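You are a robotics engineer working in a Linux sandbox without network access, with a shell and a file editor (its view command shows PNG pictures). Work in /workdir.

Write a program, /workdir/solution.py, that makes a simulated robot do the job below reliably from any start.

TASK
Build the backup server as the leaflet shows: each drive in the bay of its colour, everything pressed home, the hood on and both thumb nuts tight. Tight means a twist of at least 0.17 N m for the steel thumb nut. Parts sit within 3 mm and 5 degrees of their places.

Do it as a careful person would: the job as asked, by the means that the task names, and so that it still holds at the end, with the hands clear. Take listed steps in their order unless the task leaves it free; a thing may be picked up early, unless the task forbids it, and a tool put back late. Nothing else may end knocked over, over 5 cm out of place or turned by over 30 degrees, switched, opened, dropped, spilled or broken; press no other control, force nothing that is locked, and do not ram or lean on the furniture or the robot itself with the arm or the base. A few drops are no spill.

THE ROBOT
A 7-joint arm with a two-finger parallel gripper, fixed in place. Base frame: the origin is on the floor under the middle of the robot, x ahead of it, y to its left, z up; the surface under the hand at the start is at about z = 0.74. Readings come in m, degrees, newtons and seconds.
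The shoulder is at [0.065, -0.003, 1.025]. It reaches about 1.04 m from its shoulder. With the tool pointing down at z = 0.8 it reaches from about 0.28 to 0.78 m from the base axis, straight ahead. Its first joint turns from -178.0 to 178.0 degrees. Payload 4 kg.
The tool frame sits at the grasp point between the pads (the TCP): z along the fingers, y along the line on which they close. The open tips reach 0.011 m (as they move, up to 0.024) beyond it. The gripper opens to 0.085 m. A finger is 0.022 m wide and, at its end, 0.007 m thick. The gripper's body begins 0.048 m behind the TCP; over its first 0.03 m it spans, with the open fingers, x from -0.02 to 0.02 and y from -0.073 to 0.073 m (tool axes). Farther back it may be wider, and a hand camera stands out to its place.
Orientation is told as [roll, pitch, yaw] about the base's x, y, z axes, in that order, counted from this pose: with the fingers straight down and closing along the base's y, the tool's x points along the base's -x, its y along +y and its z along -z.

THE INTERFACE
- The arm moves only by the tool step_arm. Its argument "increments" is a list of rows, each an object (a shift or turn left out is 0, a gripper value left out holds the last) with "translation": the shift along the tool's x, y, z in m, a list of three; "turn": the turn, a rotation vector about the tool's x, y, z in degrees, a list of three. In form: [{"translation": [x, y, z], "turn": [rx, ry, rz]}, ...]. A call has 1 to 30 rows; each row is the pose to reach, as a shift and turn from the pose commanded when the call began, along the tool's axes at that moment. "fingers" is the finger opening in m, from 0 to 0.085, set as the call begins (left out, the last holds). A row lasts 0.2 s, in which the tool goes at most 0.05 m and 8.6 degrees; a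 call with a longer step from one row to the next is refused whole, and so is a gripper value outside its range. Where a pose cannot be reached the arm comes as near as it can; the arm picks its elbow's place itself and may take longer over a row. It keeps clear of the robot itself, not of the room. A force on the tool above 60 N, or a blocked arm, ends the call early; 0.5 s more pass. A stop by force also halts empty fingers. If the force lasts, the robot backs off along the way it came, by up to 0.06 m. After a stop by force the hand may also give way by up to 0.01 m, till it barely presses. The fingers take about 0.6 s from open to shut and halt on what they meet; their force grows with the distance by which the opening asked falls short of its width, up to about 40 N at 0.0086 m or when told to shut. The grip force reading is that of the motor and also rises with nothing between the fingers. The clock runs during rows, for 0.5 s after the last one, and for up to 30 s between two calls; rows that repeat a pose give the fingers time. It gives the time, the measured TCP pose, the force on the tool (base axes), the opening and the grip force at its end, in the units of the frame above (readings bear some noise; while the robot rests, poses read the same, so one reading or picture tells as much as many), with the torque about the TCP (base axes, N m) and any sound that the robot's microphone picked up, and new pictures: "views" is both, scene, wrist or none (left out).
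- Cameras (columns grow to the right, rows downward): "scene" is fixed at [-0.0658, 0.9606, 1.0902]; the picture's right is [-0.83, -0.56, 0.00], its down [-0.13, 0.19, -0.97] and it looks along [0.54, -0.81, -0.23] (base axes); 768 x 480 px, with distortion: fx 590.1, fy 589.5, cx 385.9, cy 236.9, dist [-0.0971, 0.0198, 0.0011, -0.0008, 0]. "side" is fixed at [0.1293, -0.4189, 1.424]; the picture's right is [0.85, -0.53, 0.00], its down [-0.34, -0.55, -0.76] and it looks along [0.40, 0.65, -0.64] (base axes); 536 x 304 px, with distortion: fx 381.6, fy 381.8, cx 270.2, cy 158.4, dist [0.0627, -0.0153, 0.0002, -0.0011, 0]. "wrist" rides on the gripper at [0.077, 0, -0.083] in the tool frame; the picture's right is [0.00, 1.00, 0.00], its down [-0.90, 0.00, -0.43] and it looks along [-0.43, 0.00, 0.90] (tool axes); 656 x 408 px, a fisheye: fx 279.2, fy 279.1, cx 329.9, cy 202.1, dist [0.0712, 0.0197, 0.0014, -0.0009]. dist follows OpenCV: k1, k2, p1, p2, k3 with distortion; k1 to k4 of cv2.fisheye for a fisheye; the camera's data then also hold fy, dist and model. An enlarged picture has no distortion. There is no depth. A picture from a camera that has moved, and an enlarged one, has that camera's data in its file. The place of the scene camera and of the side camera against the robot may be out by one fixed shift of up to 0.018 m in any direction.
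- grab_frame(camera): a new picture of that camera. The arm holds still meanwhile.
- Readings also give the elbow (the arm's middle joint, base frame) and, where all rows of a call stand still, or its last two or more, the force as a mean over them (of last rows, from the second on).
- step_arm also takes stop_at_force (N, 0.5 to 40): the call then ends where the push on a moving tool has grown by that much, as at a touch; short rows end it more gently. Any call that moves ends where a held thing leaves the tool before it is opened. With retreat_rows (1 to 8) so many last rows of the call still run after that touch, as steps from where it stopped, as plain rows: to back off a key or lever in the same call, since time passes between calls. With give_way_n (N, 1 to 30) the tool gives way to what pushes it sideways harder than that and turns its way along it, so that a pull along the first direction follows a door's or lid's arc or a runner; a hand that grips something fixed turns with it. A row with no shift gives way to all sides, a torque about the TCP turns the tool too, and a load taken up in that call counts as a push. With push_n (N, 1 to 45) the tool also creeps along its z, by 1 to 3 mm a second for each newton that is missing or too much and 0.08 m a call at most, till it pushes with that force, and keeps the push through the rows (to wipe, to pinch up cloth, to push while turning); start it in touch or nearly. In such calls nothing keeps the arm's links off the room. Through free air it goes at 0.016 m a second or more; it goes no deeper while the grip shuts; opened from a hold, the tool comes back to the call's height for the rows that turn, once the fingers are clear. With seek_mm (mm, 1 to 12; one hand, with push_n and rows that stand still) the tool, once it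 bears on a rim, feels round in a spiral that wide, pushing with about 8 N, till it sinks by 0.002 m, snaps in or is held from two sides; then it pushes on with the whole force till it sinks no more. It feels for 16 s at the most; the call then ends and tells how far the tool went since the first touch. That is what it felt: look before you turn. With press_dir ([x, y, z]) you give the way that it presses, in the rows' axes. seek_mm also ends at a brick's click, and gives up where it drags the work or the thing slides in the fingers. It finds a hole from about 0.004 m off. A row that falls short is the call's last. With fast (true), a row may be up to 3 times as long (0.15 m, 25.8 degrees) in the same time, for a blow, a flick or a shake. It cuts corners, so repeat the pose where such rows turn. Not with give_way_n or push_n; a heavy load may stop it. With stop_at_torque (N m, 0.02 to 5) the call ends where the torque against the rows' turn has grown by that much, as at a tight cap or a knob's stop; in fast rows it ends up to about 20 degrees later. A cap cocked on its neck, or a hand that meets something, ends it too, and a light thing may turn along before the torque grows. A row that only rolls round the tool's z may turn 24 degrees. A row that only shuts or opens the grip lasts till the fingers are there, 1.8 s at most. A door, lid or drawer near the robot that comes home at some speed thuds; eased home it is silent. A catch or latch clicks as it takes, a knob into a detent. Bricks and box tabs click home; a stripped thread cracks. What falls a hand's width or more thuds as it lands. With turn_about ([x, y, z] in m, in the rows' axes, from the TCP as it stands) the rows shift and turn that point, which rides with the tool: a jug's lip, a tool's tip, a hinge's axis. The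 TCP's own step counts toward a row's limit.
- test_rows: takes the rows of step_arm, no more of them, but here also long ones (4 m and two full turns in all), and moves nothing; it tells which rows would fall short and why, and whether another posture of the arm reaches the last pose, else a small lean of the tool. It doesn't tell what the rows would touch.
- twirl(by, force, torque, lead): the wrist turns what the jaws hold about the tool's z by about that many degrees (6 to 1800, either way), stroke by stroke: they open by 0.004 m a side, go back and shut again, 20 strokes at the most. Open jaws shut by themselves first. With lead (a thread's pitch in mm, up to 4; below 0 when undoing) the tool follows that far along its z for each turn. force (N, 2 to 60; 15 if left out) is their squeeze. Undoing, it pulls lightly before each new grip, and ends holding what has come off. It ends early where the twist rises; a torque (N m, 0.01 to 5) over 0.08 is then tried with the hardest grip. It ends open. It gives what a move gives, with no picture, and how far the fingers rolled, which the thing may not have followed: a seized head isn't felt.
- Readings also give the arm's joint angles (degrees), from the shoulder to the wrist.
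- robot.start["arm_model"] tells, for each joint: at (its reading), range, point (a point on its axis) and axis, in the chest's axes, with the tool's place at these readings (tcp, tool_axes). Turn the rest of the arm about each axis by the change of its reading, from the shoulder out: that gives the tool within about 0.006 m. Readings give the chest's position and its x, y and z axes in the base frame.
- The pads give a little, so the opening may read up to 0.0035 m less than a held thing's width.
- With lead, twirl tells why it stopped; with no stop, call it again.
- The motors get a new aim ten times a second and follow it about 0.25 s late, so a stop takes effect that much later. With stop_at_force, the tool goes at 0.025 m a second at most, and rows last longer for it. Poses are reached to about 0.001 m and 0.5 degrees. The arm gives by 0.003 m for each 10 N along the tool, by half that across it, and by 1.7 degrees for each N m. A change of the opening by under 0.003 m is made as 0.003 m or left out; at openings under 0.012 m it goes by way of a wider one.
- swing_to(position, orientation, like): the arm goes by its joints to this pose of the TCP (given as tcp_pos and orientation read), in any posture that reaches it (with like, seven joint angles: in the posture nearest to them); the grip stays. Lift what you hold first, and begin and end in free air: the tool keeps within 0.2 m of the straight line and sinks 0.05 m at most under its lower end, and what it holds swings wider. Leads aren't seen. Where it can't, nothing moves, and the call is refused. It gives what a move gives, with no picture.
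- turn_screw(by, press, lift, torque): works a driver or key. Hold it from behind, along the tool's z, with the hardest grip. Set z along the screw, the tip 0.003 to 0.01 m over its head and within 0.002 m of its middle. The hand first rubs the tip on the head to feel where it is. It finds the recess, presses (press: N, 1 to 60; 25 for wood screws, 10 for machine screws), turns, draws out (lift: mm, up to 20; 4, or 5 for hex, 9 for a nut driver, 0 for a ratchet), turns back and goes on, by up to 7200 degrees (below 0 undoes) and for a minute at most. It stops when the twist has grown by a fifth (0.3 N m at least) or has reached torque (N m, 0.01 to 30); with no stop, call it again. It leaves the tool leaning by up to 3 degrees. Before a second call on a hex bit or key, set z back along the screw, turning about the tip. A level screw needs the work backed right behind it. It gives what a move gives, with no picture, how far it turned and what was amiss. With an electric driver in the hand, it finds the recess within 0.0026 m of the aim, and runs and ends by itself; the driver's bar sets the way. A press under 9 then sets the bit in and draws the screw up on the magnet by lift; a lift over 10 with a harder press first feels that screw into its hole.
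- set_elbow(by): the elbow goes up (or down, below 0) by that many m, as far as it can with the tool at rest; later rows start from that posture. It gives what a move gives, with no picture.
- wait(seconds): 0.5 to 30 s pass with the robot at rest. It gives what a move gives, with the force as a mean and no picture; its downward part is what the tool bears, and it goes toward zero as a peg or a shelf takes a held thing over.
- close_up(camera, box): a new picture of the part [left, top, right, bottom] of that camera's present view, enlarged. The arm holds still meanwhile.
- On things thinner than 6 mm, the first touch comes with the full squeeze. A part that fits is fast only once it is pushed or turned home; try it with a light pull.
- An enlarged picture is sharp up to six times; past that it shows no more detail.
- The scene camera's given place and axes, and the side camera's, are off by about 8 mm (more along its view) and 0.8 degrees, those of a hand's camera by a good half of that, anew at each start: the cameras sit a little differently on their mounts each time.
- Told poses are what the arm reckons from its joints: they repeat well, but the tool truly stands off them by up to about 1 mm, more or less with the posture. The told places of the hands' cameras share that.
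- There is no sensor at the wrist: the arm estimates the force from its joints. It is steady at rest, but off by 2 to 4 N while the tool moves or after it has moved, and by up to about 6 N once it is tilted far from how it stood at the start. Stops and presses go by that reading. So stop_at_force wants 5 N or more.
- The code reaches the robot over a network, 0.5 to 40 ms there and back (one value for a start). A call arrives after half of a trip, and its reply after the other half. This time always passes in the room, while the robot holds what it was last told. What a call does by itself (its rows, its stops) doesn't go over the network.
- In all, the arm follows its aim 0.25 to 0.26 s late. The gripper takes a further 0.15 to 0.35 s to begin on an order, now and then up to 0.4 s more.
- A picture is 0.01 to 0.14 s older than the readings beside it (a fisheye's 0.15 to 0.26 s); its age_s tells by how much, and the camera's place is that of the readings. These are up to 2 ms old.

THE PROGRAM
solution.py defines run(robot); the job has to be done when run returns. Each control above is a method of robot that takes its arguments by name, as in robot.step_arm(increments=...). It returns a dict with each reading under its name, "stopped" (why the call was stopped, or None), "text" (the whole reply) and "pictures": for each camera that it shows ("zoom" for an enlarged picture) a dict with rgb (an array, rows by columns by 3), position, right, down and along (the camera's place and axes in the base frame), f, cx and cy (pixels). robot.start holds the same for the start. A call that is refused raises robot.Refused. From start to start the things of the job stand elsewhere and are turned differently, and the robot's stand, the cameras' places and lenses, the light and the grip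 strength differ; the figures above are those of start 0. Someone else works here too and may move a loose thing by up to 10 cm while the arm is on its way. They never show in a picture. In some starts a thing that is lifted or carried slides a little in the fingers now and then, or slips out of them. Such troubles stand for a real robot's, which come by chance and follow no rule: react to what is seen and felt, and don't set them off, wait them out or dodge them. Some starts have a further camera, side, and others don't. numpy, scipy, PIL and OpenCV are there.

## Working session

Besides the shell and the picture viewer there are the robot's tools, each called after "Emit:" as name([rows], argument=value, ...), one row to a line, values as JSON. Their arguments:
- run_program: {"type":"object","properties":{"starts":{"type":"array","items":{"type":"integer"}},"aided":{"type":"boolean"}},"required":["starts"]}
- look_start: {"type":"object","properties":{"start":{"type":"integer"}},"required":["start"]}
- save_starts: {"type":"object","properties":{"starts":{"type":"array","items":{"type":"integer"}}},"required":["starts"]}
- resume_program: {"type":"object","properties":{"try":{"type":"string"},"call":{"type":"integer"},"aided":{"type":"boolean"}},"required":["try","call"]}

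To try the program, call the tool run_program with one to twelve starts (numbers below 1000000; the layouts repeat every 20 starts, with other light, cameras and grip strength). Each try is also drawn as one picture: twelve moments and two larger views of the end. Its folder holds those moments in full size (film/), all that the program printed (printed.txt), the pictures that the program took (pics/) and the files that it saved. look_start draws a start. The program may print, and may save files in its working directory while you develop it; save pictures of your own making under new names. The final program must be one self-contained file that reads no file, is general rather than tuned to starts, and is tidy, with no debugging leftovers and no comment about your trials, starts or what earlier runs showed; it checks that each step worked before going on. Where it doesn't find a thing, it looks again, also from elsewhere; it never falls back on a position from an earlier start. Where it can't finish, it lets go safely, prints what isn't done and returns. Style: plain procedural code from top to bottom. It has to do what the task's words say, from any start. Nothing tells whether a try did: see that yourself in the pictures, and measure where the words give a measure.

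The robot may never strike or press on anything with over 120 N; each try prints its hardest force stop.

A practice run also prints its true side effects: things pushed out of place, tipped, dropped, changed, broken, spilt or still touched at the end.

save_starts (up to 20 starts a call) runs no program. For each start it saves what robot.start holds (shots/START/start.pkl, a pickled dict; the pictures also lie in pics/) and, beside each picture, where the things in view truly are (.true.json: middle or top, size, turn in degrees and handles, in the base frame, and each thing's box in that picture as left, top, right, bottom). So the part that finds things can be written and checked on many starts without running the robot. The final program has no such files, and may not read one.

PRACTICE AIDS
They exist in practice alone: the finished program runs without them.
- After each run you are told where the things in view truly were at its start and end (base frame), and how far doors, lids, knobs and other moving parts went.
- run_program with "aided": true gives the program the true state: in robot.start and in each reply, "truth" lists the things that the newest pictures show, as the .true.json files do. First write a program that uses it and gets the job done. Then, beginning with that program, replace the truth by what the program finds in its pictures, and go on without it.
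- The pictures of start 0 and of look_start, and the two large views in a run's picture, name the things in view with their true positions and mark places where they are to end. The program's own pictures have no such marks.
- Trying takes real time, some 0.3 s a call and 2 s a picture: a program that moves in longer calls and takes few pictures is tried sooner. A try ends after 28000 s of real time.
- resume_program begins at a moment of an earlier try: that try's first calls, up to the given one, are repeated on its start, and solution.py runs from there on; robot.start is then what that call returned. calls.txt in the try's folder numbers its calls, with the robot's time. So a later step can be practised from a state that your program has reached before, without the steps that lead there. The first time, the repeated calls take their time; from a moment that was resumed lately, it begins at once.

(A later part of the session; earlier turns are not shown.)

```bash
cd /workdir && cat src/b_move.py src/c_look.py
```

```text
# ---------------------------------------------------------------- moving the arm

def take_reading(reply):
    world['reading'] = reply
    world['snapped'] |= any('heard' in line and 'snap' in line for line in reply['text'].splitlines())
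    axes = Rotation.from_euler('xyz', reply['orientation'], degrees=True).as_matrix() @ TOOL_DOWN
    world['tool'] = pose(reply['tcp_pos'], axes)
    return reply


def tool_axes(yaw, tilt=np.zeros(3)):
    return turn(tilt) @ turn(UP * yaw) @ TOOL_DOWN


def wrist_of(tool):
    """The wrist's place, from the shoulder."""
    return tool[:3, 3] - world['links'][2] * tool[:3, 2] - world['shoulder']


def joints_for(tool, slack=0):
    """Joint angles that put the tool there with the elbow up, or None if a joint would near its limit."""
    upper, fore, _ = world['links']
    wrist = wrist_of(tool)
    span = np.linalg.norm(wrist)
    if not 0.27 < span <= world['reach'] + 1e-6 or np.hypot(*wrist[:2]) < 0.14:
        return None
    hinge = unit(np.cross(UP, wrist))
    lift = np.degrees(np.arccos((upper ** 2 + span ** 2 - fore ** 2) / (2 * upper * span)))
    upper_arm = turn(-hinge * lift) @ wrist / span
    forearm = unit(wrist - upper * upper_arm)
    bend = unit(np.cross(forearm, tool[:3, 2]))
    joints = np.array([
        np.degrees(np.arctan2(wrist[1], wrist[0])), angle(UP, upper_arm), 0, angle(upper_arm, forearm),
        np.degrees(np.arctan2(np.cross(bend, hinge) @ forearm, bend @ hinge)), angle(forearm, tool[:3, 2]),
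        np.degrees(np.arctan2(np.cross(bend, tool[:3, 1]) @ tool[:3, 2], -bend @ tool[:3, 1]))])
    beyond = max(abs(joints[4]) - 110, 18 - joints[5], joints[5] - 110, abs(joints[6]) - 165)
    return joints if beyond < slack else None


def within_reach(tool):
    """The pose, drawn in level toward the shoulder if it lies too far out."""
    wrist = wrist_of(tool)
    out = np.hypot(*wrist[:2])
    room = np.sqrt(max(world['reach'] ** 2 - wrist[2] ** 2, 0.01))
    return shifted(tool, -np.append(wrist[:2], 0) * max(0, 1 - room / out))


def follow(path, hold=1, **options):
    """Runs through the poses, one to a row, and stays at the last one for some more rows."""
    if 'fingers' in options:
        world['opening'] = options['fingers']
    path = list(path) + [path[-1]] * hold
    origin = world['tool']
    for first in range(0, len(path), 30):
        steps = [inverse(origin) @ frame for frame in path[first:first + 30]]
        rows = [{'translation': step[:3, 3].tolist(), 'turn': turn_vector(step[:3, :3]).tolist()} for step in steps]
        try:
            reply = take_reading(world['robot'].step_arm(increments=rows, **options))
        except world['robot'].Refused:
            return 'refused'
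        origin = path[first + len(rows) - 1]
        if reply['stopped'] or 'short by' in reply['text']:
            return reply['stopped'] or 'out of reach'
    return None


def between(start, end, stride=0.04, lead=pose(axes=TOOL_DOWN), laps=0):
    """Poses from start to end; the frame `lead`, which rides with the tool, goes straight and tilts least."""
    a, b = start @ lead, end @ lead
    (tilt_a, yaw_a), (tilt_b, yaw_b) = tilt_and_yaw(a[:3, :3]), tilt_and_yaw(b[:3, :3])
    swing = (yaw_b - yaw_a + 180) % 360 - 180
    swing -= 360 * laps * np.sign(swing)
    rotation = abs(swing) + np.linalg.norm(tilt_b - tilt_a)
    length = np.linalg.norm(b[:3, 3] - a[:3, 3]) + np.radians(rotation) * np.linalg.norm(lead[:3, 3])
    count = int(max(length / stride, rotation / 8)) + 1
    return [pose(a[:3, 3] + (b[:3, 3] - a[:3, 3]) * t, turn(tilt_a + (tilt_b - tilt_a) * t) @ turn(UP * (yaw_a + swing * t)))
            @ inverse(lead) for t in np.arange(1, count + 1) / count]


def slide(goal, stride=0.02, hold=1, **options):
    """A straight move; returns why it stopped early, or None."""
    return follow(between(world['tool'], goal, stride), hold, **options)


def set_fingers(opening):
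    return follow([world['tool']], hold=1, fingers=float(np.clip(opening, 0, 0.085)))


def moving_boxes(tool, load=None, slid=True):
    """The hand and its load, both where it was gripped and where it may have slid down to.

    A load is (the part's name, its pose in the tool's frame, its width)."""
    if load is None:
        return hand_boxes(tool, max(world['opening'], world['reading']['grip_width']))
    name, held, width = load
    kind = world['parts'][name]['kind']
    lower = part_boxes(kind, shifted(tool @ held, -UP * 0.8 * KINDS[kind]['depth'] * MM))
    return hand_boxes(tool, width) + part_boxes(kind, tool @ held) + lower * slid


def route(start, goal, load=None):
    """A path up and across, and one down, that are in reach and keep off everything known; or None."""
    fixed = obstacles(without=load[:1] if load else ())
    lead = load[1] if load and load[0] == 'hood' else pose(axes=TOOL_DOWN)
    heights = [lowest_point(moving_boxes(frame, load, slid=False)) for frame in (start, goal)]
    ends = [clearance(moving_boxes(frame, load), fixed) for frame in (start, goal)]
    place = (start @ lead)[:3, 3] * [1, 1, 0]
    draws = (0.08, 0) if load and load[0] == 'hood' and np.linalg.norm(place) > 0.82 else (0,)
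    choices = itertools.product((0.015, 0.006), np.arange(0, 0.14, 0.02), (0, 0.12, -0.12), (0, 1), draws)
    for margin, higher, inward, laps, draw in choices:
        level = max(*heights, OVER_ALL + MM) + higher
        over = [shifted(frame, UP * (level - height if higher or height < OVER_ALL else 0))
                for frame, height in zip((start, goal), heights)]
        over[0] = shifted(over[0], -unit(place) * draw)
        across = between(*over, lead=lead, laps=laps)
        outward = unit((over[0][:3, 3] + over[1][:3, 3]) * [1, 1, 0])
        bow = np.sin(np.linspace(0, np.pi, len(across) + 1)[1:]) * inward
        across = [shifted(frame, -outward * amount) for frame, amount in zip(across, bow)]
        if min(lowest_point(moving_boxes(frame, load, slid=False)) for frame in across) < OVER_ALL:
            continue
        legs = [(between(start, over[0]), min(ends[0] - MM, margin)), (across, margin),
                (between(over[1], goal), min(ends[1] - MM, margin))]
        path = [(within_reach(frame), need) for frames, need in legs for frame in frames]
        if path_is_free(start, path, load, fixed):
            frames, split = [frame for frame, _ in path], len(legs[0][0]) + len(across)
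            return frames[:split], frames[split:]
    return None


def path_is_free(start, path, load, fixed):
    last, roll = start, None
    for frame, _ in path:
        joints = joints_for(frame, slack=6)
        if joints is None or apart(last, frame)[0] > 0.049 or roll is not None and abs(joints[6] - roll) > 60:
            return False
        last, roll = frame, joints[6]
    before = [start] + [frame for frame, _ in path]
    return all(clearance(moving_boxes(frame, load), fixed, last[:3, 3] - frame[:3, 3]) >= need
               for last, (frame, need) in zip(before, path))


def travel(goal, load=None, **options):
    """Moves to the goal, feeling its way once it is down among the things, and all the way with the heavy hood.

    Returns why it did not get there, or None."""
    legs = route(world['tool'], goal, load)
    if legs is None:
        return 'no way there'
    if load and load[0] == 'hood':
        return follow(legs[0] + legs[1], stop_at_force=15)
    low = [frame for frame in legs[1] if lowest_point(moving_boxes(frame, load)) < OVER_ALL]
    stop = follow(legs[0] + legs[1][:len(legs[1]) - len(low)], hold=1 if low else 2, **options)
    return stop or (follow(low, stop_at_force=12) if low else None)


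def way_out(tool):
    """The steepest way up that leads along the pads."""
    return unit(UP - tool[:3, 1] * tool[2, 1])


def rise(height, way=UP, **options):
    """Goes straight up, as far as the arm reaches."""
    path = between(world['tool'], shifted(world['tool'], way * height), 0.015)
    return follow([within_reach(frame) for frame in path], **options)


def press(force, rows=10, **options):
    """Pushes straight down."""
    down = world['tool'][:3, :3].T @ -UP
    return follow([world['tool']] * rows, hold=0, push_n=force, press_dir=down.tolist(), **options)


def go_home():
    """Goes to free air over the table and there, by the joints, to the posture with the elbow up."""
    home = pose((0.45, 0.15, 1.15), tool_axes(190))
    if world['base'] is None or travel(home):
        rise(max(home[2, 3] - world['tool'][2, 3], 0))
    angles = Rotation.from_matrix(home[:3, :3] @ TOOL_DOWN).as_euler('xyz', degrees=True)
    try:
        take_reading(world['robot'].swing_to(position=home[:3, 3].tolist(), orientation=angles.tolist(),
                                             like=joints_for(home).tolist()))
    except world['robot'].Refused:
        travel(home)


# ---------------------------------------------------------------- taking pictures

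def camera_of(picture):
    return pose(picture['position'], np.column_stack([picture['right'], picture['down'], picture['along']]))


def snapshot(target, radius):
    """An enlarged hand-camera picture of the ball round the target, from where the arm stands."""
    lens = world['lens']
    ray = carry(inverse(world['tool'] @ world['mount']), target)
    off_axis = np.radians(angle(ray, UP))
    bent = off_axis * (1 + np.dot(lens['dist'], off_axis ** np.array([2, 4, 6, 8])))
    middle = unit(ray[:2]) * bent * lens['f'] + [lens['cx'], lens['cy']]
    height, width = lens['rgb'].shape[:2]
    half = int(np.clip(1.03 * lens['f'] * np.arctan(radius / np.linalg.norm(ray)), 55, height / 2 - 2))
    x, y = np.clip(middle, half, [width - half - 1, height - half - 1]).astype(int).tolist()
    picture = world['robot'].close_up(camera='wrist', box=[x - half, y - half, x + half, y + half])['pictures']['zoom']
    return {'told': camera_of(picture), 'f': picture['f'], 'middle': np.array([picture['cx'], picture['cy']]),
            'rgb': picture['rgb'], 'tool': world['tool'], 'opening': world['reading']['grip_width']}


def viewpoints(target, radius, slant, distance, yaw):
    """Tool poses from which the camera sees the target, the most suitable first."""
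    mount = world['mount']
    level = turn([0, np.degrees(np.arctan2(-mount[0, 2], mount[2, 2])), 0])
    now = tilt_and_yaw(world['tool'][:3, :3] @ TOOL_DOWN)[1]
    spare = 38 - np.degrees(np.arctan(radius / distance))
    steps = (0, -0.2, 0.2, -0.45, 0.45, -0.8, 0.8)
    options = []
    for dx, dy, farther, spin, aside in itertools.product(steps, steps, (1, 1.2, 1.5), range(-150, 181, 30), (0, 12, 22)):
        if aside == 0 or aside < spare:
            cost = 4 * np.hypot(dx, dy) + 3 * farther + abs(spin) / (200 if yaw is None else 40) - aside / 60
            options.append((cost, dx, dy, farther, spin, aside))
    for _, dx, dy, farther, spin, aside in sorted(options):
        back = unit(np.array([slant[0] + dx, slant[1] + dy, 1]))
        axes = tool_axes((now if yaw is None else yaw) + spin, unit(np.cross(UP, back)) * angle(UP, back))
        axes = axes @ level @ turn([0, -aside, 0])
        yield pose(target + back * distance * farther - axes @ mount[:3, 3], axes)


def look(target, radius, slant=(0, 0), distance=0.24, yaw=None):
    """Goes to where the camera sees the target from about that side and returns a list with the view."""
    if abs(world['reading']['joint angles'][2]) > 50:
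        go_home()
    fixed = obstacles() + airspace()
    places = (tool for tool in viewpoints(np.asarray(target, float), radius, slant, distance, yaw)
              if joints_for(tool) is not None and clearance(moving_boxes(tool), fixed) > 0.025)
    for attempt, tool in zip(range(6), places):
        if attempt == 2:
            go_home()
        if travel(tool, fingers=0.085 if lowest_point(moving_boxes(world['tool'])) > OVER_ALL else world['opening']) is None:
            return [snapshot(target, radius)]
    return []


def wake_up(robot):
    """Reads the arm's model, lifts the hand and brings the elbow up."""
    world['snapped'] = False
    start = take_reading(robot.start)
    arm = start['arm_model']
    points = np.array(arm['point'] + [arm['tcp']]) + start['chest position']
    shoulder = np.append(points[0, :2], points[1, 2])
    links = [np.linalg.norm(a - b) for a, b in ((points[3], shoulder), (points[5], points[3]), (points[7], points[5]))]
    world.update(robot=robot, shoulder=shoulder, links=links, reach=links[0] + links[1] - 0.018, opening=0.085,
                 lens=start['pictures']['wrist'], mount_error=np.zeros(6), base=None, board=None, stands=[], surveys=0,
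                 mount=inverse(world['tool']) @ camera_of(start['pictures']['wrist']),
                 parts={name: dict(kind=kind, colour=colour, pose=None, checked=np.zeros(3), refused=[], looks=0, presses=0,
                                   misses=0, handled=False, fast=False, home=False) for name, kind, colour in STEPS})
    go_home()
```

```bash
cd /workdir && cat src/d_fit.py
```

```text
# ---------------------------------------------------------------- fitting edge models to pictures

def eye_of(view):
    return nudged(view['told'], world['mount_error'])


def project(view, points, eye=None):
    local = carry(inverse(eye_of(view) if eye is None else eye), points)
    return view['f'] * local[..., :2] / np.maximum(local[..., 2:], 0.01) + view['middle']


def cached(view, key, make):
    if key not in view:
        view[key] = make()
    return view[key]


def tone(view):
    """The picture on a square-root scale, in units of its own grain."""
    image = cv2.GaussianBlur(np.sqrt(view['rgb'].astype(np.float32) + 4), (0, 0), 0.9)
    return image / (np.median(np.linalg.norm(image[:, 2:] - image[:, :-2], axis=2)) + 0.04)


def open_sight(view):
    """1 where the hand does not cover the picture."""
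    def make():
        size = len(view['rgb'])
        pixels = (np.stack(np.meshgrid(np.arange(82), np.arange(82)), -1).reshape(-1, 2) + 0.5) * size / 82
        eye = eye_of(view)
        rays = carry(eye, 0.3 * np.column_stack([(pixels - view['middle']) / view['f'], np.ones(len(pixels))]))
        free = ~hidden(eye[:3, 3], rays, hand_boxes(view['tool'], view['opening'])[:7])
        return cv2.resize(free.reshape(82, 82).astype(np.float32), (size, size))
    return cached(view, 'sight', make)


def outline(corners, normals, piece=12):
    """Edge pieces round a polygon (mm): ends and the normals of the two faces that meet there."""
    edges = []
    for a, b, normal in zip(corners, np.roll(corners, -1, axis=0), normals):
        edges += edge_pieces(a, b, *normal, piece)
    return edges


def edge_pieces(a, b, first, second, piece=12):
    length = np.linalg.norm(np.subtract(b, a))
    trim = min(0.12, 1.5 / length)
    cuts = np.linspace(trim, 1 - trim, int(length / piece) + 2)
    points = (np.asarray(a) + np.outer(cuts, np.subtract(b, a))) * MM
    return [(p, q, first, second) for p, q in zip(points, points[1:])]


def rim_edges(x, y, length, width, top, piece=20):
    corners = np.array([(x + i * length / 2, y + j * width / 2, top) for i, j in ((-1, -1), (1, -1), (1, 1), (-1, 1))])
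    return outline(corners, [(UP, UP)] * 4, piece)


def box_edges(middle, size):
    edges = []
    for axis, i, j in itertools.product(range(3), (-1, 1), (-1, 1)):
        along, first, second = np.roll(np.eye(3), -axis, axis=0) * [[1], [i], [j]]
        centre = middle + (first + second) * size / 2
        edges += edge_pieces(centre - along * size / 2, centre + along * size / 2, first, second)
    return edges


def base_edges():
    edges = rim_edges(*SLOTS['heat sink'][:2], 28.4, 28.4, FLOOR)
    for x, y, length, width, top, wall in SLOTS.values():
        edges += rim_edges(x, y, length, width, top) + rim_edges(x, y, length - 2 * wall, width - 2 * wall, top)
    return np.array(edges)


def shallow(edges):
    """Which edges are so blunt that they show only where they form the outline."""
    return np.abs(angle(edges[:, 2], edges[:, 3]) - 20) < 15


def in_sight(view, frame, edges, cover):
    """Which edge pieces face the camera and are not covered."""
    eye = eye_of(view)[:3, 3]
    middles = carry(frame, edges[:, :2].mean(1))
    sides = np.einsum('nij,nj->ni', edges[:, 2:] @ frame[:3, :3].T, unit(eye - middles))
    facing = np.where(shallow(edges), sides.prod(1) < 0, sides.max(1) > 0.05)
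    cover = list(cover) + hand_boxes(view['tool'], view['opening'])[:7]
    ends = carry(frame, edges[:, :2])
    pixels = project(view, ends)
    inside = ((pixels > 3) & (pixels < len(view['rgb']) - 4)).all((1, 2))
    long = np.linalg.norm(pixels[:, 1] - pixels[:, 0], axis=1) > 2
    return facing & inside & long & ~hidden(eye, ends[:, 0], cover) & ~hidden(eye, ends[:, 1], cover)


def normals_of(pixels):
    along = unit(pixels[:, 1] - pixels[:, 0])
    return np.column_stack([-along[:, 1], along[:, 0]])


def find_edges(view, pixels, reach):
    """For each edge piece, the nearby point where the picture steps most across it, and its weight."""
    normals = normals_of(pixels)
    offsets = np.arange(-reach - 1.5, reach + 1.51, 0.5)
    spots = pixels[:, :1] + (pixels[:, 1:] - pixels[:, :1]) * np.linspace(0, 1, 12)[:, None]
    grid = spots[:, :, None] + normals[:, None, None] * offsets[:, None]
    samples = cv2.remap(cached(view, 'tone', lambda: tone(view)), grid.reshape(-1, len(offsets), 2).astype(np.float32), None,
                        cv2.INTER_LINEAR, borderMode=cv2.BORDER_REPLICATE)
    profile = samples.reshape(len(pixels), 12, len(offsets), 3).mean(1)
    step = np.linalg.norm(profile[:, 4:] - profile[:, :-4], axis=2)
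    before, here, after, offsets = step[:, :-2], step[:, 1:-1], step[:, 2:], offsets[3:-3]
    merit = np.sqrt(here) * (here >= before) * (here > after) * np.exp(-(offsets / reach) ** 2)
    best = np.arange(len(pixels)), merit.argmax(1)
    shift = 0.25 * (before - after)[best] / np.minimum((before - 2 * here + after)[best], -1e-6)
    weight = (merit[best] > 0) * np.clip((here[best] - 0.7) / 2.5, 0, 1)
    return pixels.mean(1) + normals * (offsets[best[1]] + np.clip(shift, -1, 1))[:, None], weight


def edge_marks(view, frame, edges, cover, reach):
    """The visible edge pieces of a model with the points found for them, within reach (m)."""
    ends = edges[in_sight(view, frame, edges, cover), :2]
    scale = view['f'] / carry(inverse(view['told']), frame[:3, 3])[2]
    if len(ends) == 0:
        return ends, np.zeros((0, 2)), np.zeros(0), scale
    return (ends, *find_edges(view, project(view, carry(frame, ends)), max(reach * scale, 2)), scale)


def misses(view, frame, marks, eye=None):
    """How far (mm) the found points lie off the model's edges."""
    ends, found, _, scale = marks
    pixels = project(view, carry(frame, ends), eye)
    return np.sum((found - pixels[:, 0]) * normals_of(pixels), axis=1) / scale / MM


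def fit_edges(views, edges, guess, leeway, cover=(), reaches=(MM, 0.7 * MM)):
    """Refines a pose; leeway is how far each of its six freedoms (m, degrees) may be expected to be off.

    Returns the pose and the share of its visible edges that the pictures confirm."""
    change = np.zeros(6)
    for reach in reaches:
        marks = [edge_marks(view, nudged(guess, change * leeway), edges, cover, reach) for view in views]

        def residuals(trial):
            frame = nudged(guess, trial * leeway)
            errors = np.concatenate([misses(view, frame, mark) * mark[2] for view, mark in zip(views, marks)]) / 0.25
            return np.concatenate([np.sign(errors) * np.sqrt(np.log1p(errors ** 2)), trial])
        change = least_squares(residuals, change, method='lm', max_nfev=80).x
    frame = nudged(guess, change * leeway)
    confirmed = np.concatenate([(np.abs(misses(view, frame, mark)) < 0.5) * mark[2] for view, mark in zip(views, marks)])
    return frame, confirmed.sum() / max(len(confirmed), 8)


def ridges(image, grain):
    """Edges as doubled-angle vectors, of length near 1 on a sharp edge and 0 beside it or on soft shading."""
    dx, dy = (cv2.Sobel(image, cv2.CV_32F, *order, ksize=1) for order in ((1, 0), (0, 1)))
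    xx, yy, xy = (dx * dx).sum(2), (dy * dy).sum(2), (dx * dy).sum(2)
    power = xx + yy + 1e-6
    sharp = cv2.morphologyEx(np.sqrt(power), cv2.MORPH_TOPHAT, np.ones((7, 7))) ** 2
    strength = sharp / (sharp + grain ** 2) / cv2.dilate(power, np.ones((3, 3)))
    return np.dstack([(xx - yy) * strength, 2 * xy * strength])


def edge_field(view, blur):
    """The view's edges, spread over about `blur` pixels, as bytes: 128 stands for 0."""
    level = round(2 * np.log2(max(blur, 0.7)))

    def make():
        sharp = cached(view, 'ridges', lambda: (ridges(tone(view), 1.6) * open_sight(view)[..., None]).astype(np.float16))
        spread = 2 ** (level / 2)
        field = cv2.GaussianBlur(sharp.astype(np.float32), (0, 0), spread) * np.float32(1.3 * np.hypot(1, 0.8 * spread))
        return (128.5 + 127 * field / (1 + (field ** 2).sum(2, keepdims=True) ** 2 * 4) ** 0.25).astype(np.uint8)
    return cached(view, level, make)


def sample(image, pixels):
    pixels = np.ascontiguousarray(pixels, np.float32)
    return cv2.remap(image, pixels, None, cv2.INTER_LINEAR)


def edge_scores(view, frames, edges, blur):
    """For each of many poses, the summed agreement of the model's edges with the view, and their number."""
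    local = (inverse(eye_of(view)) @ frames).astype(np.float32)
    vectors = np.stack([edges[:, :2].mean(1), unit(edges[:, 1] - edges[:, 0]), edges[:, 2], edges[:, 3]]).astype(np.float32)
    points, along, first, second = (np.moveaxis(local[:, :3, :3] @ vector.T, 1, 0) for vector in vectors)
    points = points + local[:, :3, 3].T[:, :, None]
    flat = points[:2] / np.maximum(points[2], 0.01)
    u, v = along[:2] - flat * along[2]
    length = np.sqrt(u * u + v * v) + 1e-6
    first, second = (first * points).sum(0), (second * points).sum(0)
    facing = np.where(shallow(edges), first * second < 0, np.clip(-8 * np.minimum(first, second) / points[2], 0, 1))
    pixels = np.moveaxis(flat, 0, 2) * view['f'] + view['middle']
    field = (sample(edge_field(view, blur * view['f'] / np.median(local[:, 2, 3])), pixels) - np.float32(128)) / 127
    agreement = (field[..., 0] * (v * v - u * u) - field[..., 1] * 2 * u * v) / length
    seen = facing * sample(open_sight(view), pixels)
    return (agreement * seen).sum(1), (length * seen).sum(1)


def many_poses(changes):
    frames = np.tile(np.eye(4), (len(changes), 1, 1))
    frames[:, :3, :3], frames[:, :3, 3] = turn(changes[:, 3:]), changes[:, :3]
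    return frames


def search(views, edges, guess, leeway, cover=(), blurs=(2 * MM, MM, 0.5 * MM), extra=None, count=500):
    """Draws poses round the guess, keeps the best and draws again, on ever sharper edges.

    `extra` scores the poses by something else as well. Returns the best pose and its score."""
    chance = np.random.default_rng(0)
    clear = [edges[~hidden(eye_of(view)[:3, 3], carry(guess, edges[:, :2].mean(1)), cover)] for view in views]
    changes = chance.normal(size=(3 * count, 6))
    for blur in np.repeat(blurs, 3):
        frames = guess @ many_poses(changes * leeway)
        total, number = sum((np.array(edge_scores(view, frames, shown, blur)) for view, shown in zip(views, clear) if len(shown)),
                            np.zeros((2, len(frames))))
        scores = total / (number + 3) + (extra(frames) if extra else 0)
        order = np.argsort(0.004 * (changes ** 2).sum(1) - scores)[:count // 10]
        best, spread = changes[order], 0.6 * np.cov(changes[order].T) + 1e-5 * np.eye(6)
        drawn = best[(chance.random(count) ** 2 * len(best)).astype(int)] + chance.multivariate_normal(np.zeros(6), spread, count)
        changes = np.concatenate([best, drawn])
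    return frames[order[0]], scores[order[0]]


def leeways(shift, lift, tilt, yaw):
    return np.array([shift * MM, shift * MM, lift * MM, tilt, tilt, yaw])


# ---------------------------------------------------------------- finding the base

def top_view(view, image, corner, shape, cell):
    """An image of the view laid out on the xy plane of the frame `corner`; rows follow its y."""
    to_eye = inverse(eye_of(view)) @ corner
    lens = np.array([[view['f'], 0, view['middle'][0]], [0, view['f'], view['middle'][1]], [0, 0, 1]])
    homography = lens @ np.column_stack([to_eye[:3, 0] * cell, to_eye[:3, 1] * cell, to_eye[:3, 3]])
    return cv2.warpPerspective(image, homography, shape, flags=cv2.INTER_LINEAR | cv2.WARP_INVERSE_MAP)


def tint(rgb):
    """Colour without its brightness."""
    rgb = np.asarray(rgb, np.float32) + 8
    return rgb / rgb.sum(-1, keepdims=True)


def spot_base(view, around, span, yaws, cell):
    """The best match of the row of coloured bays near a pose, and its correlation."""
    pattern = np.zeros((int(0.25 / cell), int(0.16 / cell), 3), np.float32) + tint((25, 60, 40))
    for name, (x, y, length, width, _, _) in SLOTS.items():
        colour = world['parts'][name]['colour']
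        corners = [(int((x + 80 + side * (length / 2 - 2)) * MM / cell), int((y + 125 + side * (width / 2 - 2)) * MM / cell))
                   for side in (-1, 1)]
        paint = PAINTS[colour] if 'drive' in name else PAINTS['white']
        cv2.rectangle(pattern, *corners, tint(paint).tolist(), max(int(5 * MM / cell), 2))
    pattern = cv2.GaussianBlur(pattern, (0, 0), 1.2)
    image = cv2.GaussianBlur(tint(view['rgb']), (0, 0), 1.5) - np.float32(1 / 3)
    shape = (int((2 * span + 0.16) / cell), int((2 * span + 0.25) / cell))
    best = (around, -1)
    for yaw in yaws:
        frame = around @ pose(axes=turn(UP * yaw))
        laid_out = top_view(view, image, frame @ pose((-span - 0.08, -span - 0.125, 0.054)), shape, cell)
        _, score, _, (column, row) = cv2.minMaxLoc(cv2.matchTemplate(laid_out, pattern, cv2.TM_CCOEFF_NORMED))
        if score > best[1]:
            best = (frame @ pose((column * cell - span, row * cell - span, 0)), score)
    return best


def base_in_view(view, around, span):
    """The base's pose from one view, searched for near a guess, and how well its edges fit."""
    rough, _ = spot_base(view, around, span, np.arange(-6, 6.1, 1.5), 1.5 * MM)
    cover = loose_boxes(opaque=True)
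    near, _ = search([view], base_edges(), rough, leeways(2.5, 8, 0.7, 1), cover)
    return fit_edges([view], base_edges(), near, leeways(2, 3, 0.7, 1), cover)


def calibrate(views, frames):
    """Solves for the camera's mount and the base's pose together; frames are the base's fits in each view."""
    edges, guess = base_edges(), levelled(frames[0])
    marks = [edge_marks(view, frame, edges, (), MM) for view, frame in zip(views, frames)]
    leeway = np.concatenate([leeways(6, 8, 0.6, 0.6), leeways(20, 10, 0.15, 5), np.full(3 * len(views), 0.3 * MM)])

    def residuals(trial):
        change = trial * leeway
        errors = [misses(view, shifted(nudged(guess, change[6:12]), wobble), mark, nudged(view['told'], change[:6])) * mark[2]
                  for view, mark, wobble in zip(views, marks, change[12:].reshape(-1, 3))]
        errors = np.concatenate(errors) / 0.3
        return np.concatenate([np.sign(errors) * np.sqrt(2 * np.sqrt(1 + errors ** 2) - 2), 2 * trial])
    change = least_squares(residuals, np.zeros(len(leeway)), method='lm').x * leeway
    world['mount_error'], world['base'] = change[:6], nudged(guess, change[6:12])
    return np.abs(change[12:]).max()


def find_base():
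    """Finds the base, from further places if need be, and calibrates the camera on it."""
    for x, y in ((0.57, 0.2), (0.55, -0.2), (0.45, 0.55), (0.4, -0.5), (0.7, 0.1)):
        for view in look((x, y, TABLE_Z + 0.04), 0.34, distance=0.45, yaw=180):
            rough, score = spot_base(view, pose((x, y, TABLE_Z + 0.008)), 0.27, range(0, 360, 6), 3 * MM)
            if score > 0.55 and calibrate_on(rough):
                return True
    return False


def calibrate_on(rough):
    world['base'], world['board'] = rough, rough @ pose((-0.05, 0, 0))
    views, frames = [], []
    for slant, yaw in (((0.3, 0), 180), ((-0.3, 0), 180), ((0, 0.4), 280), ((0, 0), 250), ((0, -0.4), 110), ((-0.3, -0.1), 60)):
        for view in look(carry(rough, (0, 0, 0.045)), 0.12, slant, 0.28, yaw):
            frame, quality = base_in_view(view, rough, 0.03)
            if quality > 0.55:
                views.append(view)
                frames.append(frame)
    if len(views) >= 4 and calibrate(views, frames) < 2 * MM:
        world['board'] = levelled(world['base']) @ pose((-0.05, 0, 0))
        return True
    world.update(base=None, mount_error=np.zeros(6))
    return False


def follow_base(views, cover):
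    """Brings the base's pose up to date, since it is loose on the board; returns the fit, or None if too little shows."""
    edges, leeway = base_edges(), leeways(2, 1, 0.05, 0.7)

    def shown(frame):
        return sum(in_sight(view, frame, edges, cover).sum() for view in views) >= 45
    for widely in (False, True) if shown(world['base']) else ():
        guess = spot_base(views[0], world['base'], 0.12, range(-30, 31, 2), 1.5 * MM)[0] if widely else world['base']
        near, _ = search(views, edges, guess, leeway, cover, (1.5 * MM, 0.6 * MM), count=200)
        frame, share = fit_edges(views, edges, near, leeway, cover)
        if share > 0.6 and shown(frame):
            world['base'] = shifted(levelled(frame), UP * (world['board'][2, 3] - frame[2, 3]))
            for name, part in world['parts'].items():
                if part['home']:
                    part['pose'] = seat_of(name)
            return frame
    return None
```

```bash
cd /workdir && cat src/e_parts.py src/f_find.py
```

```text
# ---------------------------------------------------------------- finding the parts

def ring(radius, height, count=12):
    angles = np.arange(count) * 2 * np.pi / count
    return np.column_stack([radius * np.cos(angles), radius * np.sin(angles), np.full(count, height)])


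def nut_edges():
    """A twelve-sided head with a hole, on a collar that the head covers from above."""
    sides = ring(1, 0) @ turn(UP * 15).T
    edges = []
    for radius, height, face, sag in ((12, 7.5, UP, 0), (12, -3.5, -UP, 0), (6.7, -7.5, -UP, 1.3)):
        edges += outline(ring(radius, height), [(face, unit(side - sag * UP)) for side in sides])
    for height, face in ((7.5, UP), (-7.5, -UP)):
        edges += outline(ring(3.2, height, 8), [(face, face)] * 8)
    for corner, first, second in zip(ring(12, 0), np.roll(sides, 1, axis=0), sides):
        edges += edge_pieces(corner - 3.5 * UP, corner + 7.5 * UP, first, second, 5)
    return edges


def model_of(kind):
    """A part's edges, and spots on it that bear its colour."""
    size = np.array(KINDS[kind]['size'], float)
    blunt = KINDS[kind].get('blunt', 0)
    edges = box_edges(np.zeros(3), size - blunt)
    spots = np.array(box_edges(np.zeros(3), np.maximum(size - 4, 0.5)))[:, :2].mean(1)
    if kind == 'nut':
        edges, spots = nut_edges(), ring(7.5, 7.5) * MM
    elif kind == 'stick':
        plug = [edge for edge in box_edges(UP * -18, np.array([4.5, 12, 8])) if edge[2][2] + edge[3][2] < 1]
        edges = box_edges(UP * 6, size - UP * 12 - blunt)
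        edges += [(a, b, unit(m - 0.3 * UP), unit(n - 0.3 * UP)) for a, b, m, n in plug]
        spots = np.array(box_edges(UP * 6, size - UP * 12 - 4))[:, :2].mean(1)
    elif kind == 'sink':
        fins = np.linspace(-19.4, 19.4, 9)
        edges = [edge for edge in edges if edge[0][2] + edge[1][2] < 0.031 and abs(edge[0][1]) > 0.0199]
        for y, side in itertools.product(fins, (-1, 1)):
            edges += edge_pieces((-20, y + 0.6 * side, 16), (20, y + 0.6 * side, 16), UP, UP, 21)
            edges += edge_pieces((20 * side, y - 0.7, 16), (20 * side, y + 0.7, 16), UP, UP)
        spots = np.array([(x, y, 16) for x in (-18, 0, 18) for y in fins]) * MM
    elif kind == 'fan holder':
        edges = rim_edges(0, 0, 70, 30, 5, 12) + rim_edges(0, 0, 64, 24, 5, 12)
        spots = np.array(rim_edges(0, 0, 67, 27, 5, 8))[:, :2].mean(1)
    return np.array(edges), spots


def board_colour(views):
    grid = np.stack(np.meshgrid(np.linspace(-0.15, 0.15, 20), np.linspace(-0.4, 0.4, 50), [0]), -1).reshape(1, -1, 3)
    colours = []
    for view in views:
        pixels = project(view, carry(world['board'], grid))
        colours += list(sample(view['rgb'], pixels)[sample(open_sight(view), pixels) > 0.99])
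    return np.median(colours, axis=0)


def likeness(view, colour):
    """From 0 to 255, how much each pixel is of that colour and of no other."""
    def shares(rgb, sight):
        ratio = np.log((rgb + 4) / (world['board_colour'] + 4))
        shade = np.dstack([ratio[..., 0] - ratio[..., 1], ratio[..., 2] - ratio[..., 1], 0.25 * ratio.mean(2)]).astype(np.float32)
        gaps = np.array([((shade - np.float32([r, b, 0.25 * light])) ** 2).sum(2) for _, r, b, light in SHADES])
        weights = np.exp((gaps.min(0) - gaps) / 0.02)
        weights *= 255 * sight / weights.sum(0)
        return np.uint8([weights[[shade[0] == name for shade in SHADES]].sum(0) for name in names])

    def make():
        strips = np.array_split(cv2.GaussianBlur(view['rgb'].astype(np.float32), (0, 0), 0.8), 16)
        return np.concatenate(list(map(shares, strips, np.array_split(open_sight(view), 16))), axis=1)
    names = sorted({shade[0] for shade in SHADES} - {'board', 'other'})
    return cached(view, 'shares', make)[names.index(colour)]


def colour_scores(views, frames, spots, colour, cover):
    """For each of many poses, the share of the part's spots at which the views show its colour."""
    total, number = np.zeros((2, len(frames)))
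    for view in views:
        shown = spots[~hidden(eye_of(view)[:3, 3], carry(frames[0], spots), cover)]
        if len(shown):
            pixels = project(view, shown @ frames[:, :3, :3].transpose(0, 2, 1) + frames[:, None, :3, 3])
            total += sample(likeness(view, colour), pixels).sum(1) / 255
            number += sample(open_sight(view), pixels).sum(1)
    return total / (number + 0.2 * len(spots))


def showing(views, point):
    """The views that have the point in them."""
    return [view for view in views if sample(open_sight(view), project(view, point)[None, None])[0, 0] > 0.5]


def known_boxes(without=()):
    """What may cover a part from sight."""
    return base_boxes() + holder_boxes() + loose_boxes(without, opaque=True)


def on_board(point, border=0.0):
    return (np.abs(carry(inverse(world['board']), point)[..., :2]) < np.multiply(BOARD_SIZE[:2], MM / 2) + border).all(-1)


def ground_under(point):
    """Height of the table, the board or the server at that place."""
    on_server = (np.abs(carry(inverse(world['base']), point)[..., :2]) < (0.074, 0.119)).all(-1)
    server = HOOD_TOP if world['parts']['hood']['home'] else FLOOR
    return world['board'][2, 3] + (server * on_server - BOARD_SIZE[2] * ~on_board(point)) * MM


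def blobs(views, colour, height, width, without, count):
    """Places at that height over or near the board where the views agree on a patch of the colour.

    With no colour, on a patch that is unlike its surroundings. What known things cover does not count."""
    cover = base_boxes() + leaflet_boxes() + loose_boxes(without, opaque=True) + holder_boxes() * (colour in (None, 'wood'))
    cell, shape = 0.002, (290, 560)
    corner = world['board'] @ pose((-0.29, -0.52, height))
    coarse = np.stack(np.meshgrid(np.arange(0.5, shape[0], 2), np.arange(0.5, shape[1], 2), [0]), -1).reshape(-1, 3) * cell
    total, number = np.zeros((2, shape[1], shape[0]), np.float32)
    for view in views:
        eye = eye_of(view)[:3, 3]
        covered = np.concatenate([hidden(eye, eye + 1.6 * (carry(corner, rows) - eye), cover)
                                  for rows in np.array_split(coarse, 20)])
        free = cv2.erode(cv2.resize(1 - covered.reshape(shape[1] // 2, -1).astype(np.float32), shape), np.ones((3, 3)))
        free *= top_view(view, open_sight(view), corner, shape, cell)
        if colour:
            patch = top_view(view, cv2.blur(likeness(view, colour) / np.float32(255), (3, 3)), corner, shape, cell)
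        else:
            laid_out = top_view(view, np.log(cv2.blur(view['rgb'].astype(np.float32), (3, 3)) + 8), corner, shape, cell)
            contrasts = [np.abs(laid_out - np.roll(laid_out, int(side * width / cell), axis)).max(2)
                         for side in (-1.2, 1.2) for axis in (0, 1)]
            patch = np.clip(np.min(contrasts, axis=0) / 0.25, 0, 1)
        total += np.sqrt(np.maximum(patch, 0)) * free
        number += free
    evidence = cv2.GaussianBlur((total / (number + 0.5)) ** 3, (0, 0), width / cell / 3)
    evidence = evidence - cv2.GaussianBlur(evidence, (0, 0), width / cell / 1.5)
    border = -0.025 if colour == 'wood' else 0.03 * world['surveys']
    evidence *= cv2.resize(on_board(carry(corner, coarse), border).reshape(shape[1] // 2, -1).astype(np.float32), shape)
    rows, columns = np.nonzero((evidence == cv2.dilate(evidence, np.ones((9, 9)))) & (evidence > 0.1 * evidence.max()))
    best = np.argsort(-evidence[rows, columns])[:count]
    return [carry(corner, (columns[k] * cell, rows[k] * cell, 0)) for k in best]


def symmetries(kind, unmarked=False):
    """The turns that leave a part as it is, or as it would be if it were unmarked."""
    if kind == 'nut':
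        return turn(np.outer(np.arange(0, 360, 30), UP))
    reversible = kind in ('fan', 'filter') or unmarked and 'bare' in KINDS[kind]
    return turn([(0, 0, 0), (0, 0, 180), (180, 0, 0), (0, 180, 0)][:4 if reversible else 2])


def nearest_twin(kind, frame, other, unmarked=False):
    """Of the poses that are as good as `frame`, the one that is turned least from the other."""
    twins = frame[:3, :3] @ symmetries(kind, unmarked)
    return pose(frame[:3, 3], twins[np.argmax((twins * other[:3, :3]).sum((1, 2)))])


def best_distinct(kind, frames, scores, count):
    chosen, left = [], frames[np.argsort(-scores)[:8000]]
    while len(left) and len(chosen) < count:
        chosen.append(left[0])
        alike = np.einsum('sij,nij->ns', left[0][:3, :3] @ symmetries(kind, True), left[:, :3, :3]).max(1) > 2.85
        left = left[~alike | (np.linalg.norm(left[:, :3, 3] - left[0][:3, 3], axis=1) > 4 * MM)]
    return np.array(chosen)


def guesses(kind, place, span, upright):
    """Poses to try near a place: standing on the ground, or else lying and leaning in any way."""
    chance = np.random.default_rng(1)
    count = 6000 if upright else 50000
    frames = np.tile(np.eye(4), (count, 1, 1))
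    axes = turn(np.outer(chance.uniform(0, 360, count), UP))
    lift = np.zeros(count)
    if not upright:
        faces = turn([(0, 0, 0), (90, 0, 0), (-90, 0, 0), (0, 90, 0), (0, -90, 0), (180, 0, 0)])
        leaning = chance.random(count) < 0.6
        leans = chance.normal(size=(count, 3)) * np.outer(leaning, [1, 1, 0]) * (45 if kind == 'nut' else 25)
        axes = turn(leans) @ axes @ faces[chance.integers(0, 6, count)]
        lift = leaning * chance.exponential(0.0015 if kind == 'nut' else 0.01, count)
    frames[:, :3, :3] = axes
    frames[:, :3, 3] = place + chance.normal(size=(count, 3)) * span
    rests = np.max([np.abs(axes[:, 2]) @ half - axes[:, 2] @ box[:3, 3] for box, half in part_boxes(kind, np.eye(4))], axis=0)
    if kind == 'nut':
        rests = np.max(-axes[:, 2] @ np.concatenate([ring(12, 7.5), ring(12, -3.5), ring(6.7, -7.5)]).T, axis=1) * MM
    frames[:, 2, 3] = ground_under(frames[:, :3, 3]) + rests + lift + chance.normal(size=count) * MM
    return frames


def match(views, kind, colour, frames, leeway, cover, count=2, blurs=(2 * MM, MM)):
    """The poses that the search reaches from the best few of these frames, with their scores, the best first."""
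    edges, spots = model_of(kind)
    chance = np.random.default_rng(2)

    def coloured(trial):
        return 0.4 * colour_scores(views, trial, spots, colour, cover) if colour else 0

    def rate(trial, blur):
        scores = []
        for some in np.array_split(trial, len(trial) // 2000 + 1):
            total, number = sum(np.array(edge_scores(view, some, edges, blur)) for view in views)
            scores.append(coloured(some) + total / np.sqrt((number + 3) * (number.mean() + 3)))
        return np.concatenate(scores)
    if len(frames) > count:
        frames = best_distinct(kind, frames, rate(frames, blurs[0]), len(frames) // 150)
        for stride, blur in zip((1, 0.8, 0.6, 0.4), np.repeat(blurs[:2], 2)):
            steps = many_poses(np.vstack([np.zeros(6), chance.normal(size=(29, 6))]) * leeway * stride)
            trial = frames[:, None] @ steps
            scores = rate(trial.reshape(-1, 4, 4), blur).reshape(len(frames), -1)
            frames = trial[np.arange(len(frames)), scores.argmax(1)]
        frames = best_distinct(kind, frames, scores.max(1), count)
    return sorted((search(views, edges, start, leeway, cover, blurs, coloured, 200) for start in frames), key=lambda fit: -fit[1])


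def hunt(views, kind, colour, without):
    """Where a part may stand upright in views of the whole board: poses with their scores, the best first."""
    size, cover = size_of(kind), known_boxes(without)
    found = []
    for place in blobs(views, colour, standing_height(kind) + size[2] / 2, max(size[:2]), without, 8):
        near = showing(views, place)
        if len(near) >= 2:
            frames = guesses(kind, place, 0.003 + max(size[:2]) / 8, True)
            found.append(match(near, kind, colour, frames, leeways(2, 1, 0.5, 4), cover)[0])
    found.sort(key=lambda fit: -fit[1])
    return [fit for k, fit in enumerate(found) if all(apart(fit[0], other)[0] > 0.012 for other, _ in found[:k])]


def taken(name, frames):
    """Which of these poses belong to another part of the same kind."""
    kind = world['parts'][name]['kind']
    places = [part['pose'][:3, 3] for other, part in world['parts'].items()
              if other != name and part['kind'] == kind and part['pose'] is not None]
    return (np.linalg.norm(frames[:, None, :3, 3] - np.reshape(places, (-1, 3)), axis=2) < 0.018).any(1)


def can_rest(name, frame):
    """Whether a part can stay at that pose: in touch with something, and not sunk into anything."""
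    kind = world['parts'][name]['kind']
    solids = part_boxes(kind, frame)
    hard = base_boxes()[:2] + leaflet_boxes() + holder_boxes() * (kind == 'nut')
    return (clearance(solids, obstacles([name])) < 5 * MM and lowest_point(solids) > TABLE_Z - 7 * MM
            and clearance(solids[:1], hard) > -6 * MM and (kind != 'hood' or frame[2, 2] > 0.85))


def closest_fit(views, name, frames, leeway, count=1, lying=False):
    """The best fit that close views give from these frames: its pose and, from 0 to 1, how sure it is."""
    part, cover = world['parts'][name], known_boxes([name])
    kind, colour = part['kind'], part['colour']
    edges, spots = model_of(kind)
    if len(frames) > 1:
        frames = frames[~taken(name, frames)]
    guide = None if lying and colour == 'steel' else colour
    fits = []
    for frame, _ in match(views, kind, guide, frames, leeway, cover, count, (1.5 * MM, 0.8 * MM, 0.4 * MM)):
        frame, share = fit_edges(views, edges, frame, leeway, cover)
        painted = colour == 'steel' or colour_scores(views, frame[None], spots, colour, cover)[0] > 0.25
        fits.append((frame, painted * can_rest(name, frame) * (share + 1.5 * balance(views, frame, edges, cover)) / 2))
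    return max(fits, key=lambda fit: fit[1])


def balance(views, frame, edges, cover):
    """How well a model's edges show, giving those along each of its three axes nearly the same say."""
    sums = np.zeros((3, 2))
    for view in views:
        shown = edges[in_sight(view, frame, edges, cover)]
        along = np.abs(shown[:, 1] - shown[:, 0]).argmax(1)
        for axis in set(along):
            sums[axis] += np.ravel(edge_scores(view, frame[None], shown[along == axis], 0.4 * MM))
    say = np.minimum(sums[:, 1], 4)
    return say @ (sums[:, 0] / (sums[:, 1] + 1e-6)) / max(say.sum(), 6)


def nut_way_up(views, name, frame):
    """A nut that seems upright is upside down if the rim of its collar shows on its upper face."""
    over, sureness = closest_fit(views, name, frame[None] @ pose(UP * 3 * MM, turn([180, 0, 0])), leeways(1, 2, 2, 5))
    rim = np.array(outline(ring(6.7, -7.5), [(-UP, -UP)] * 12))
    total, number = sum(np.ravel(edge_scores(view, over[None], rim, 0.4 * MM)) for view in views)
    return over if sureness + 2 * total / (number + 1) > 0.82 else frame


def right_way_up(views, name, frame):
    """The pose or its upside-down twin: the one nearer to the last known, unless the part's marks say otherwise."""
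    part = world['parts'][name]
    kind, size = part['kind'], size_of(part['kind'])
    frame = nearest_twin(kind, frame, world['base'] if part['pose'] is None else part['pose'], True)
    if kind == 'nut' and frame[2, 2] > 0.8:
        return nut_way_up(views, name, frame)
    if 'bare' not in KINDS[kind] or abs(frame[2, 2]) > 0.8:
        return frame
    across, along = np.eye(3)[np.argsort(size[:2])] * size
    spots = np.array([across * side + along * t for side in (-0.5, 0.5) for t in np.linspace(-0.3, 0.3, 13)])
    spots += UP * KINDS[kind]['bare'] * MM
    twins = [frame, frame @ pose(axes=turn([180, 0, 0]))]
    cover = known_boxes([name]) + [(frame, size / 2)]
    plain = [colour_scores(views, twin[None], spots, part['colour'], cover)[0] for twin in twins]
    return twins[int(plain[1] > 1.5 * plain[0] + 0.1)]


def recognise(views, name, place):
    """The pose of a part that stands, leans or lies near a place, and how sure it is."""
    kind = world['parts'][name]['kind']
    span = 0.003 + max(size_of(kind)) / 12
    upright, sureness = closest_fit(views, name, guesses(kind, place, 2 * span, True), leeways(2, 1.2, 0.3, 5), 3)
    fits = [(upright, sureness + (0.04 if kind == 'nut' else 0.1))]
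    if kind == 'nut' or sureness < SURE:
        fits.append(closest_fit(views, name, upright[None], leeways(2.5, 2.5, 7, 6)))
    for wider in (1, 2.5):
        if max(fit[1] for fit in fits) < SURE:
            fits.append(closest_fit(views, name, guesses(kind, place, wider * span, False), leeways(2, 2, 7, 7), 5, lying=True))
    frame, sureness = max(fits, key=lambda fit: fit[1])
    sunk = ground_under(frame[:3, 3]) + standing_height(kind) - frame[2, 3]
    if frame is upright and abs(sunk) < 2.5 * MM:
        frame = shifted(levelled(frame), UP * sunk)
    return right_way_up(views, name, frame), sureness


# ---------------------------------------------------------------- keeping track of the parts

def remember(name, frame):
    """Stores a part's pose, and the holder that it stands in if it hasn't been handled yet."""
    part = world['parts'][name]
    kind = part['kind']
    part['pose'] = nearest_twin(kind, frame, world['base'] if part['pose'] is None else part['pose'])
    if 'holder' in KINDS[kind] and kind != 'fan' and not part['handled'] and angle(part['pose'][:3, 2], UP) < 5:
        note_stand(kind, levelled(part['pose']))


def note_stand(kind, frame):
    world['stands'] = [stand for stand in world['stands'] if apart(stand[1], frame)[0] > 0.015] + [(kind, frame)]


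def take_stock():
    """Surveys the board, from new sides each time, and finds the parts that stand on it. Returns the views."""
    world['surveys'] += 1
    views = []
    for k, y in enumerate(np.linspace(0.43, -0.43, 9 + world['surveys'] // 3 % 3)):
        slant = 0.1 + 0.17 * (-1) ** (k + world['surveys'] + 1), -0.3 * y
        views += look(carry(world['board'], (-0.075, y, 0)), 0.3, slant, 0.42, 180)
    world['board_colour'] = board_colour(views)
    loose = [name for kind in ('drive', 'stick', 'hood', 'memory', 'filter', 'sink', 'fan', 'nut')
             for name, part in world['parts'].items() if part['kind'] == kind and not part['home']]
    for name in loose:
        part = world['parts'][name]
        fits = [frame for frame, score in hunt(views, part['kind'], part['colour'], [name])
                if score > 0.6 and not taken(name, frame[None])[0]]
        if fits:
            remember(name, fits[0])
    if all(kind != 'fan' for kind, _ in world['stands']):
        fits = [frame for frame, score in hunt(views, 'fan holder', 'wood', ['fan'])
                if score > 0.5 and on_board(frame[:3, 3], -0.02)]
        if fits:
            note_stand('fan', shifted(levelled(fits[0]), UP * (standing_height('fan') - standing_height('fan holder'))))
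    return views


def look_round(name, frame, radius):
    """Two close views of a part, from new sides on which little is in the way."""
    part = world['parts'][name]
    points = carry(frame, model_of(part['kind'])[0][:, 0])
    slants = ring(0.36, 1, 8) @ turn(UP * 17 * part['looks']).T
    part['looks'] += 1
    merit = np.array([np.mean(~hidden(frame[:3, 3] + 0.26 * slant, points, known_boxes([name]))) for slant in slants])
    first = np.argmax(merit - 0.1 * slants[:, 0])
    second = np.argmax(merit + np.linalg.norm(slants - slants[first], axis=1))
    return [view for k in (first, second) for view in look(frame[:3, 3], radius, slants[k, :2], 0.25)]


def inspect(name, frame):
    """Looks closely at a place; returns the part's pose there, or None. A doubtful fit has to come again from other sides."""
    kind, before = world['parts'][name]['kind'], None
    for _ in range(3):
        views = look_round(name, frame, 0.04 + max(size_of(kind)) / 2)
        frame, sureness = recognise(views, name, frame[:3, 3]) if len(views) == 2 else (frame, 0)
        if sureness < DOUBTFUL:
            return None
        gap, twist = apart(nearest_twin(kind, frame, before, True), before) if before is not None else (np.inf, np.inf)
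        if sureness > SURE or gap < 3 * MM and twist < 8:
            return frame
        before = frame
    return None


def survey_for(name):
    """Places where a new survey shows the part standing, or a patch like it."""
    part = world['parts'][name]
    part['pose'] = None
    views = take_stock()
    size, colour = size_of(part['kind']), None if part['colour'] == 'steel' else part['colour']
    patches = blobs(views, colour, min(size) / 2, np.median(size), [name], 4)
    return [part['pose']] + [pose(place) for place in patches]


def locate(name):
    """Finds a part in close views: where it was last seen, else wherever new surveys show something like it.

    If the hand has missed it more than once, the survey comes first."""
    part = world['parts'][name]
    last = part['pose']
    for attempt in range(1 if part['misses'] > 1 else 0, 4):
        for lead in survey_for(name) + [last] if attempt else [last]:
            frame = None if lead is None else inspect(name, lead)
            if frame is not None:
                remember(name, frame)
                return True
    part['pose'] = None
    return False
```

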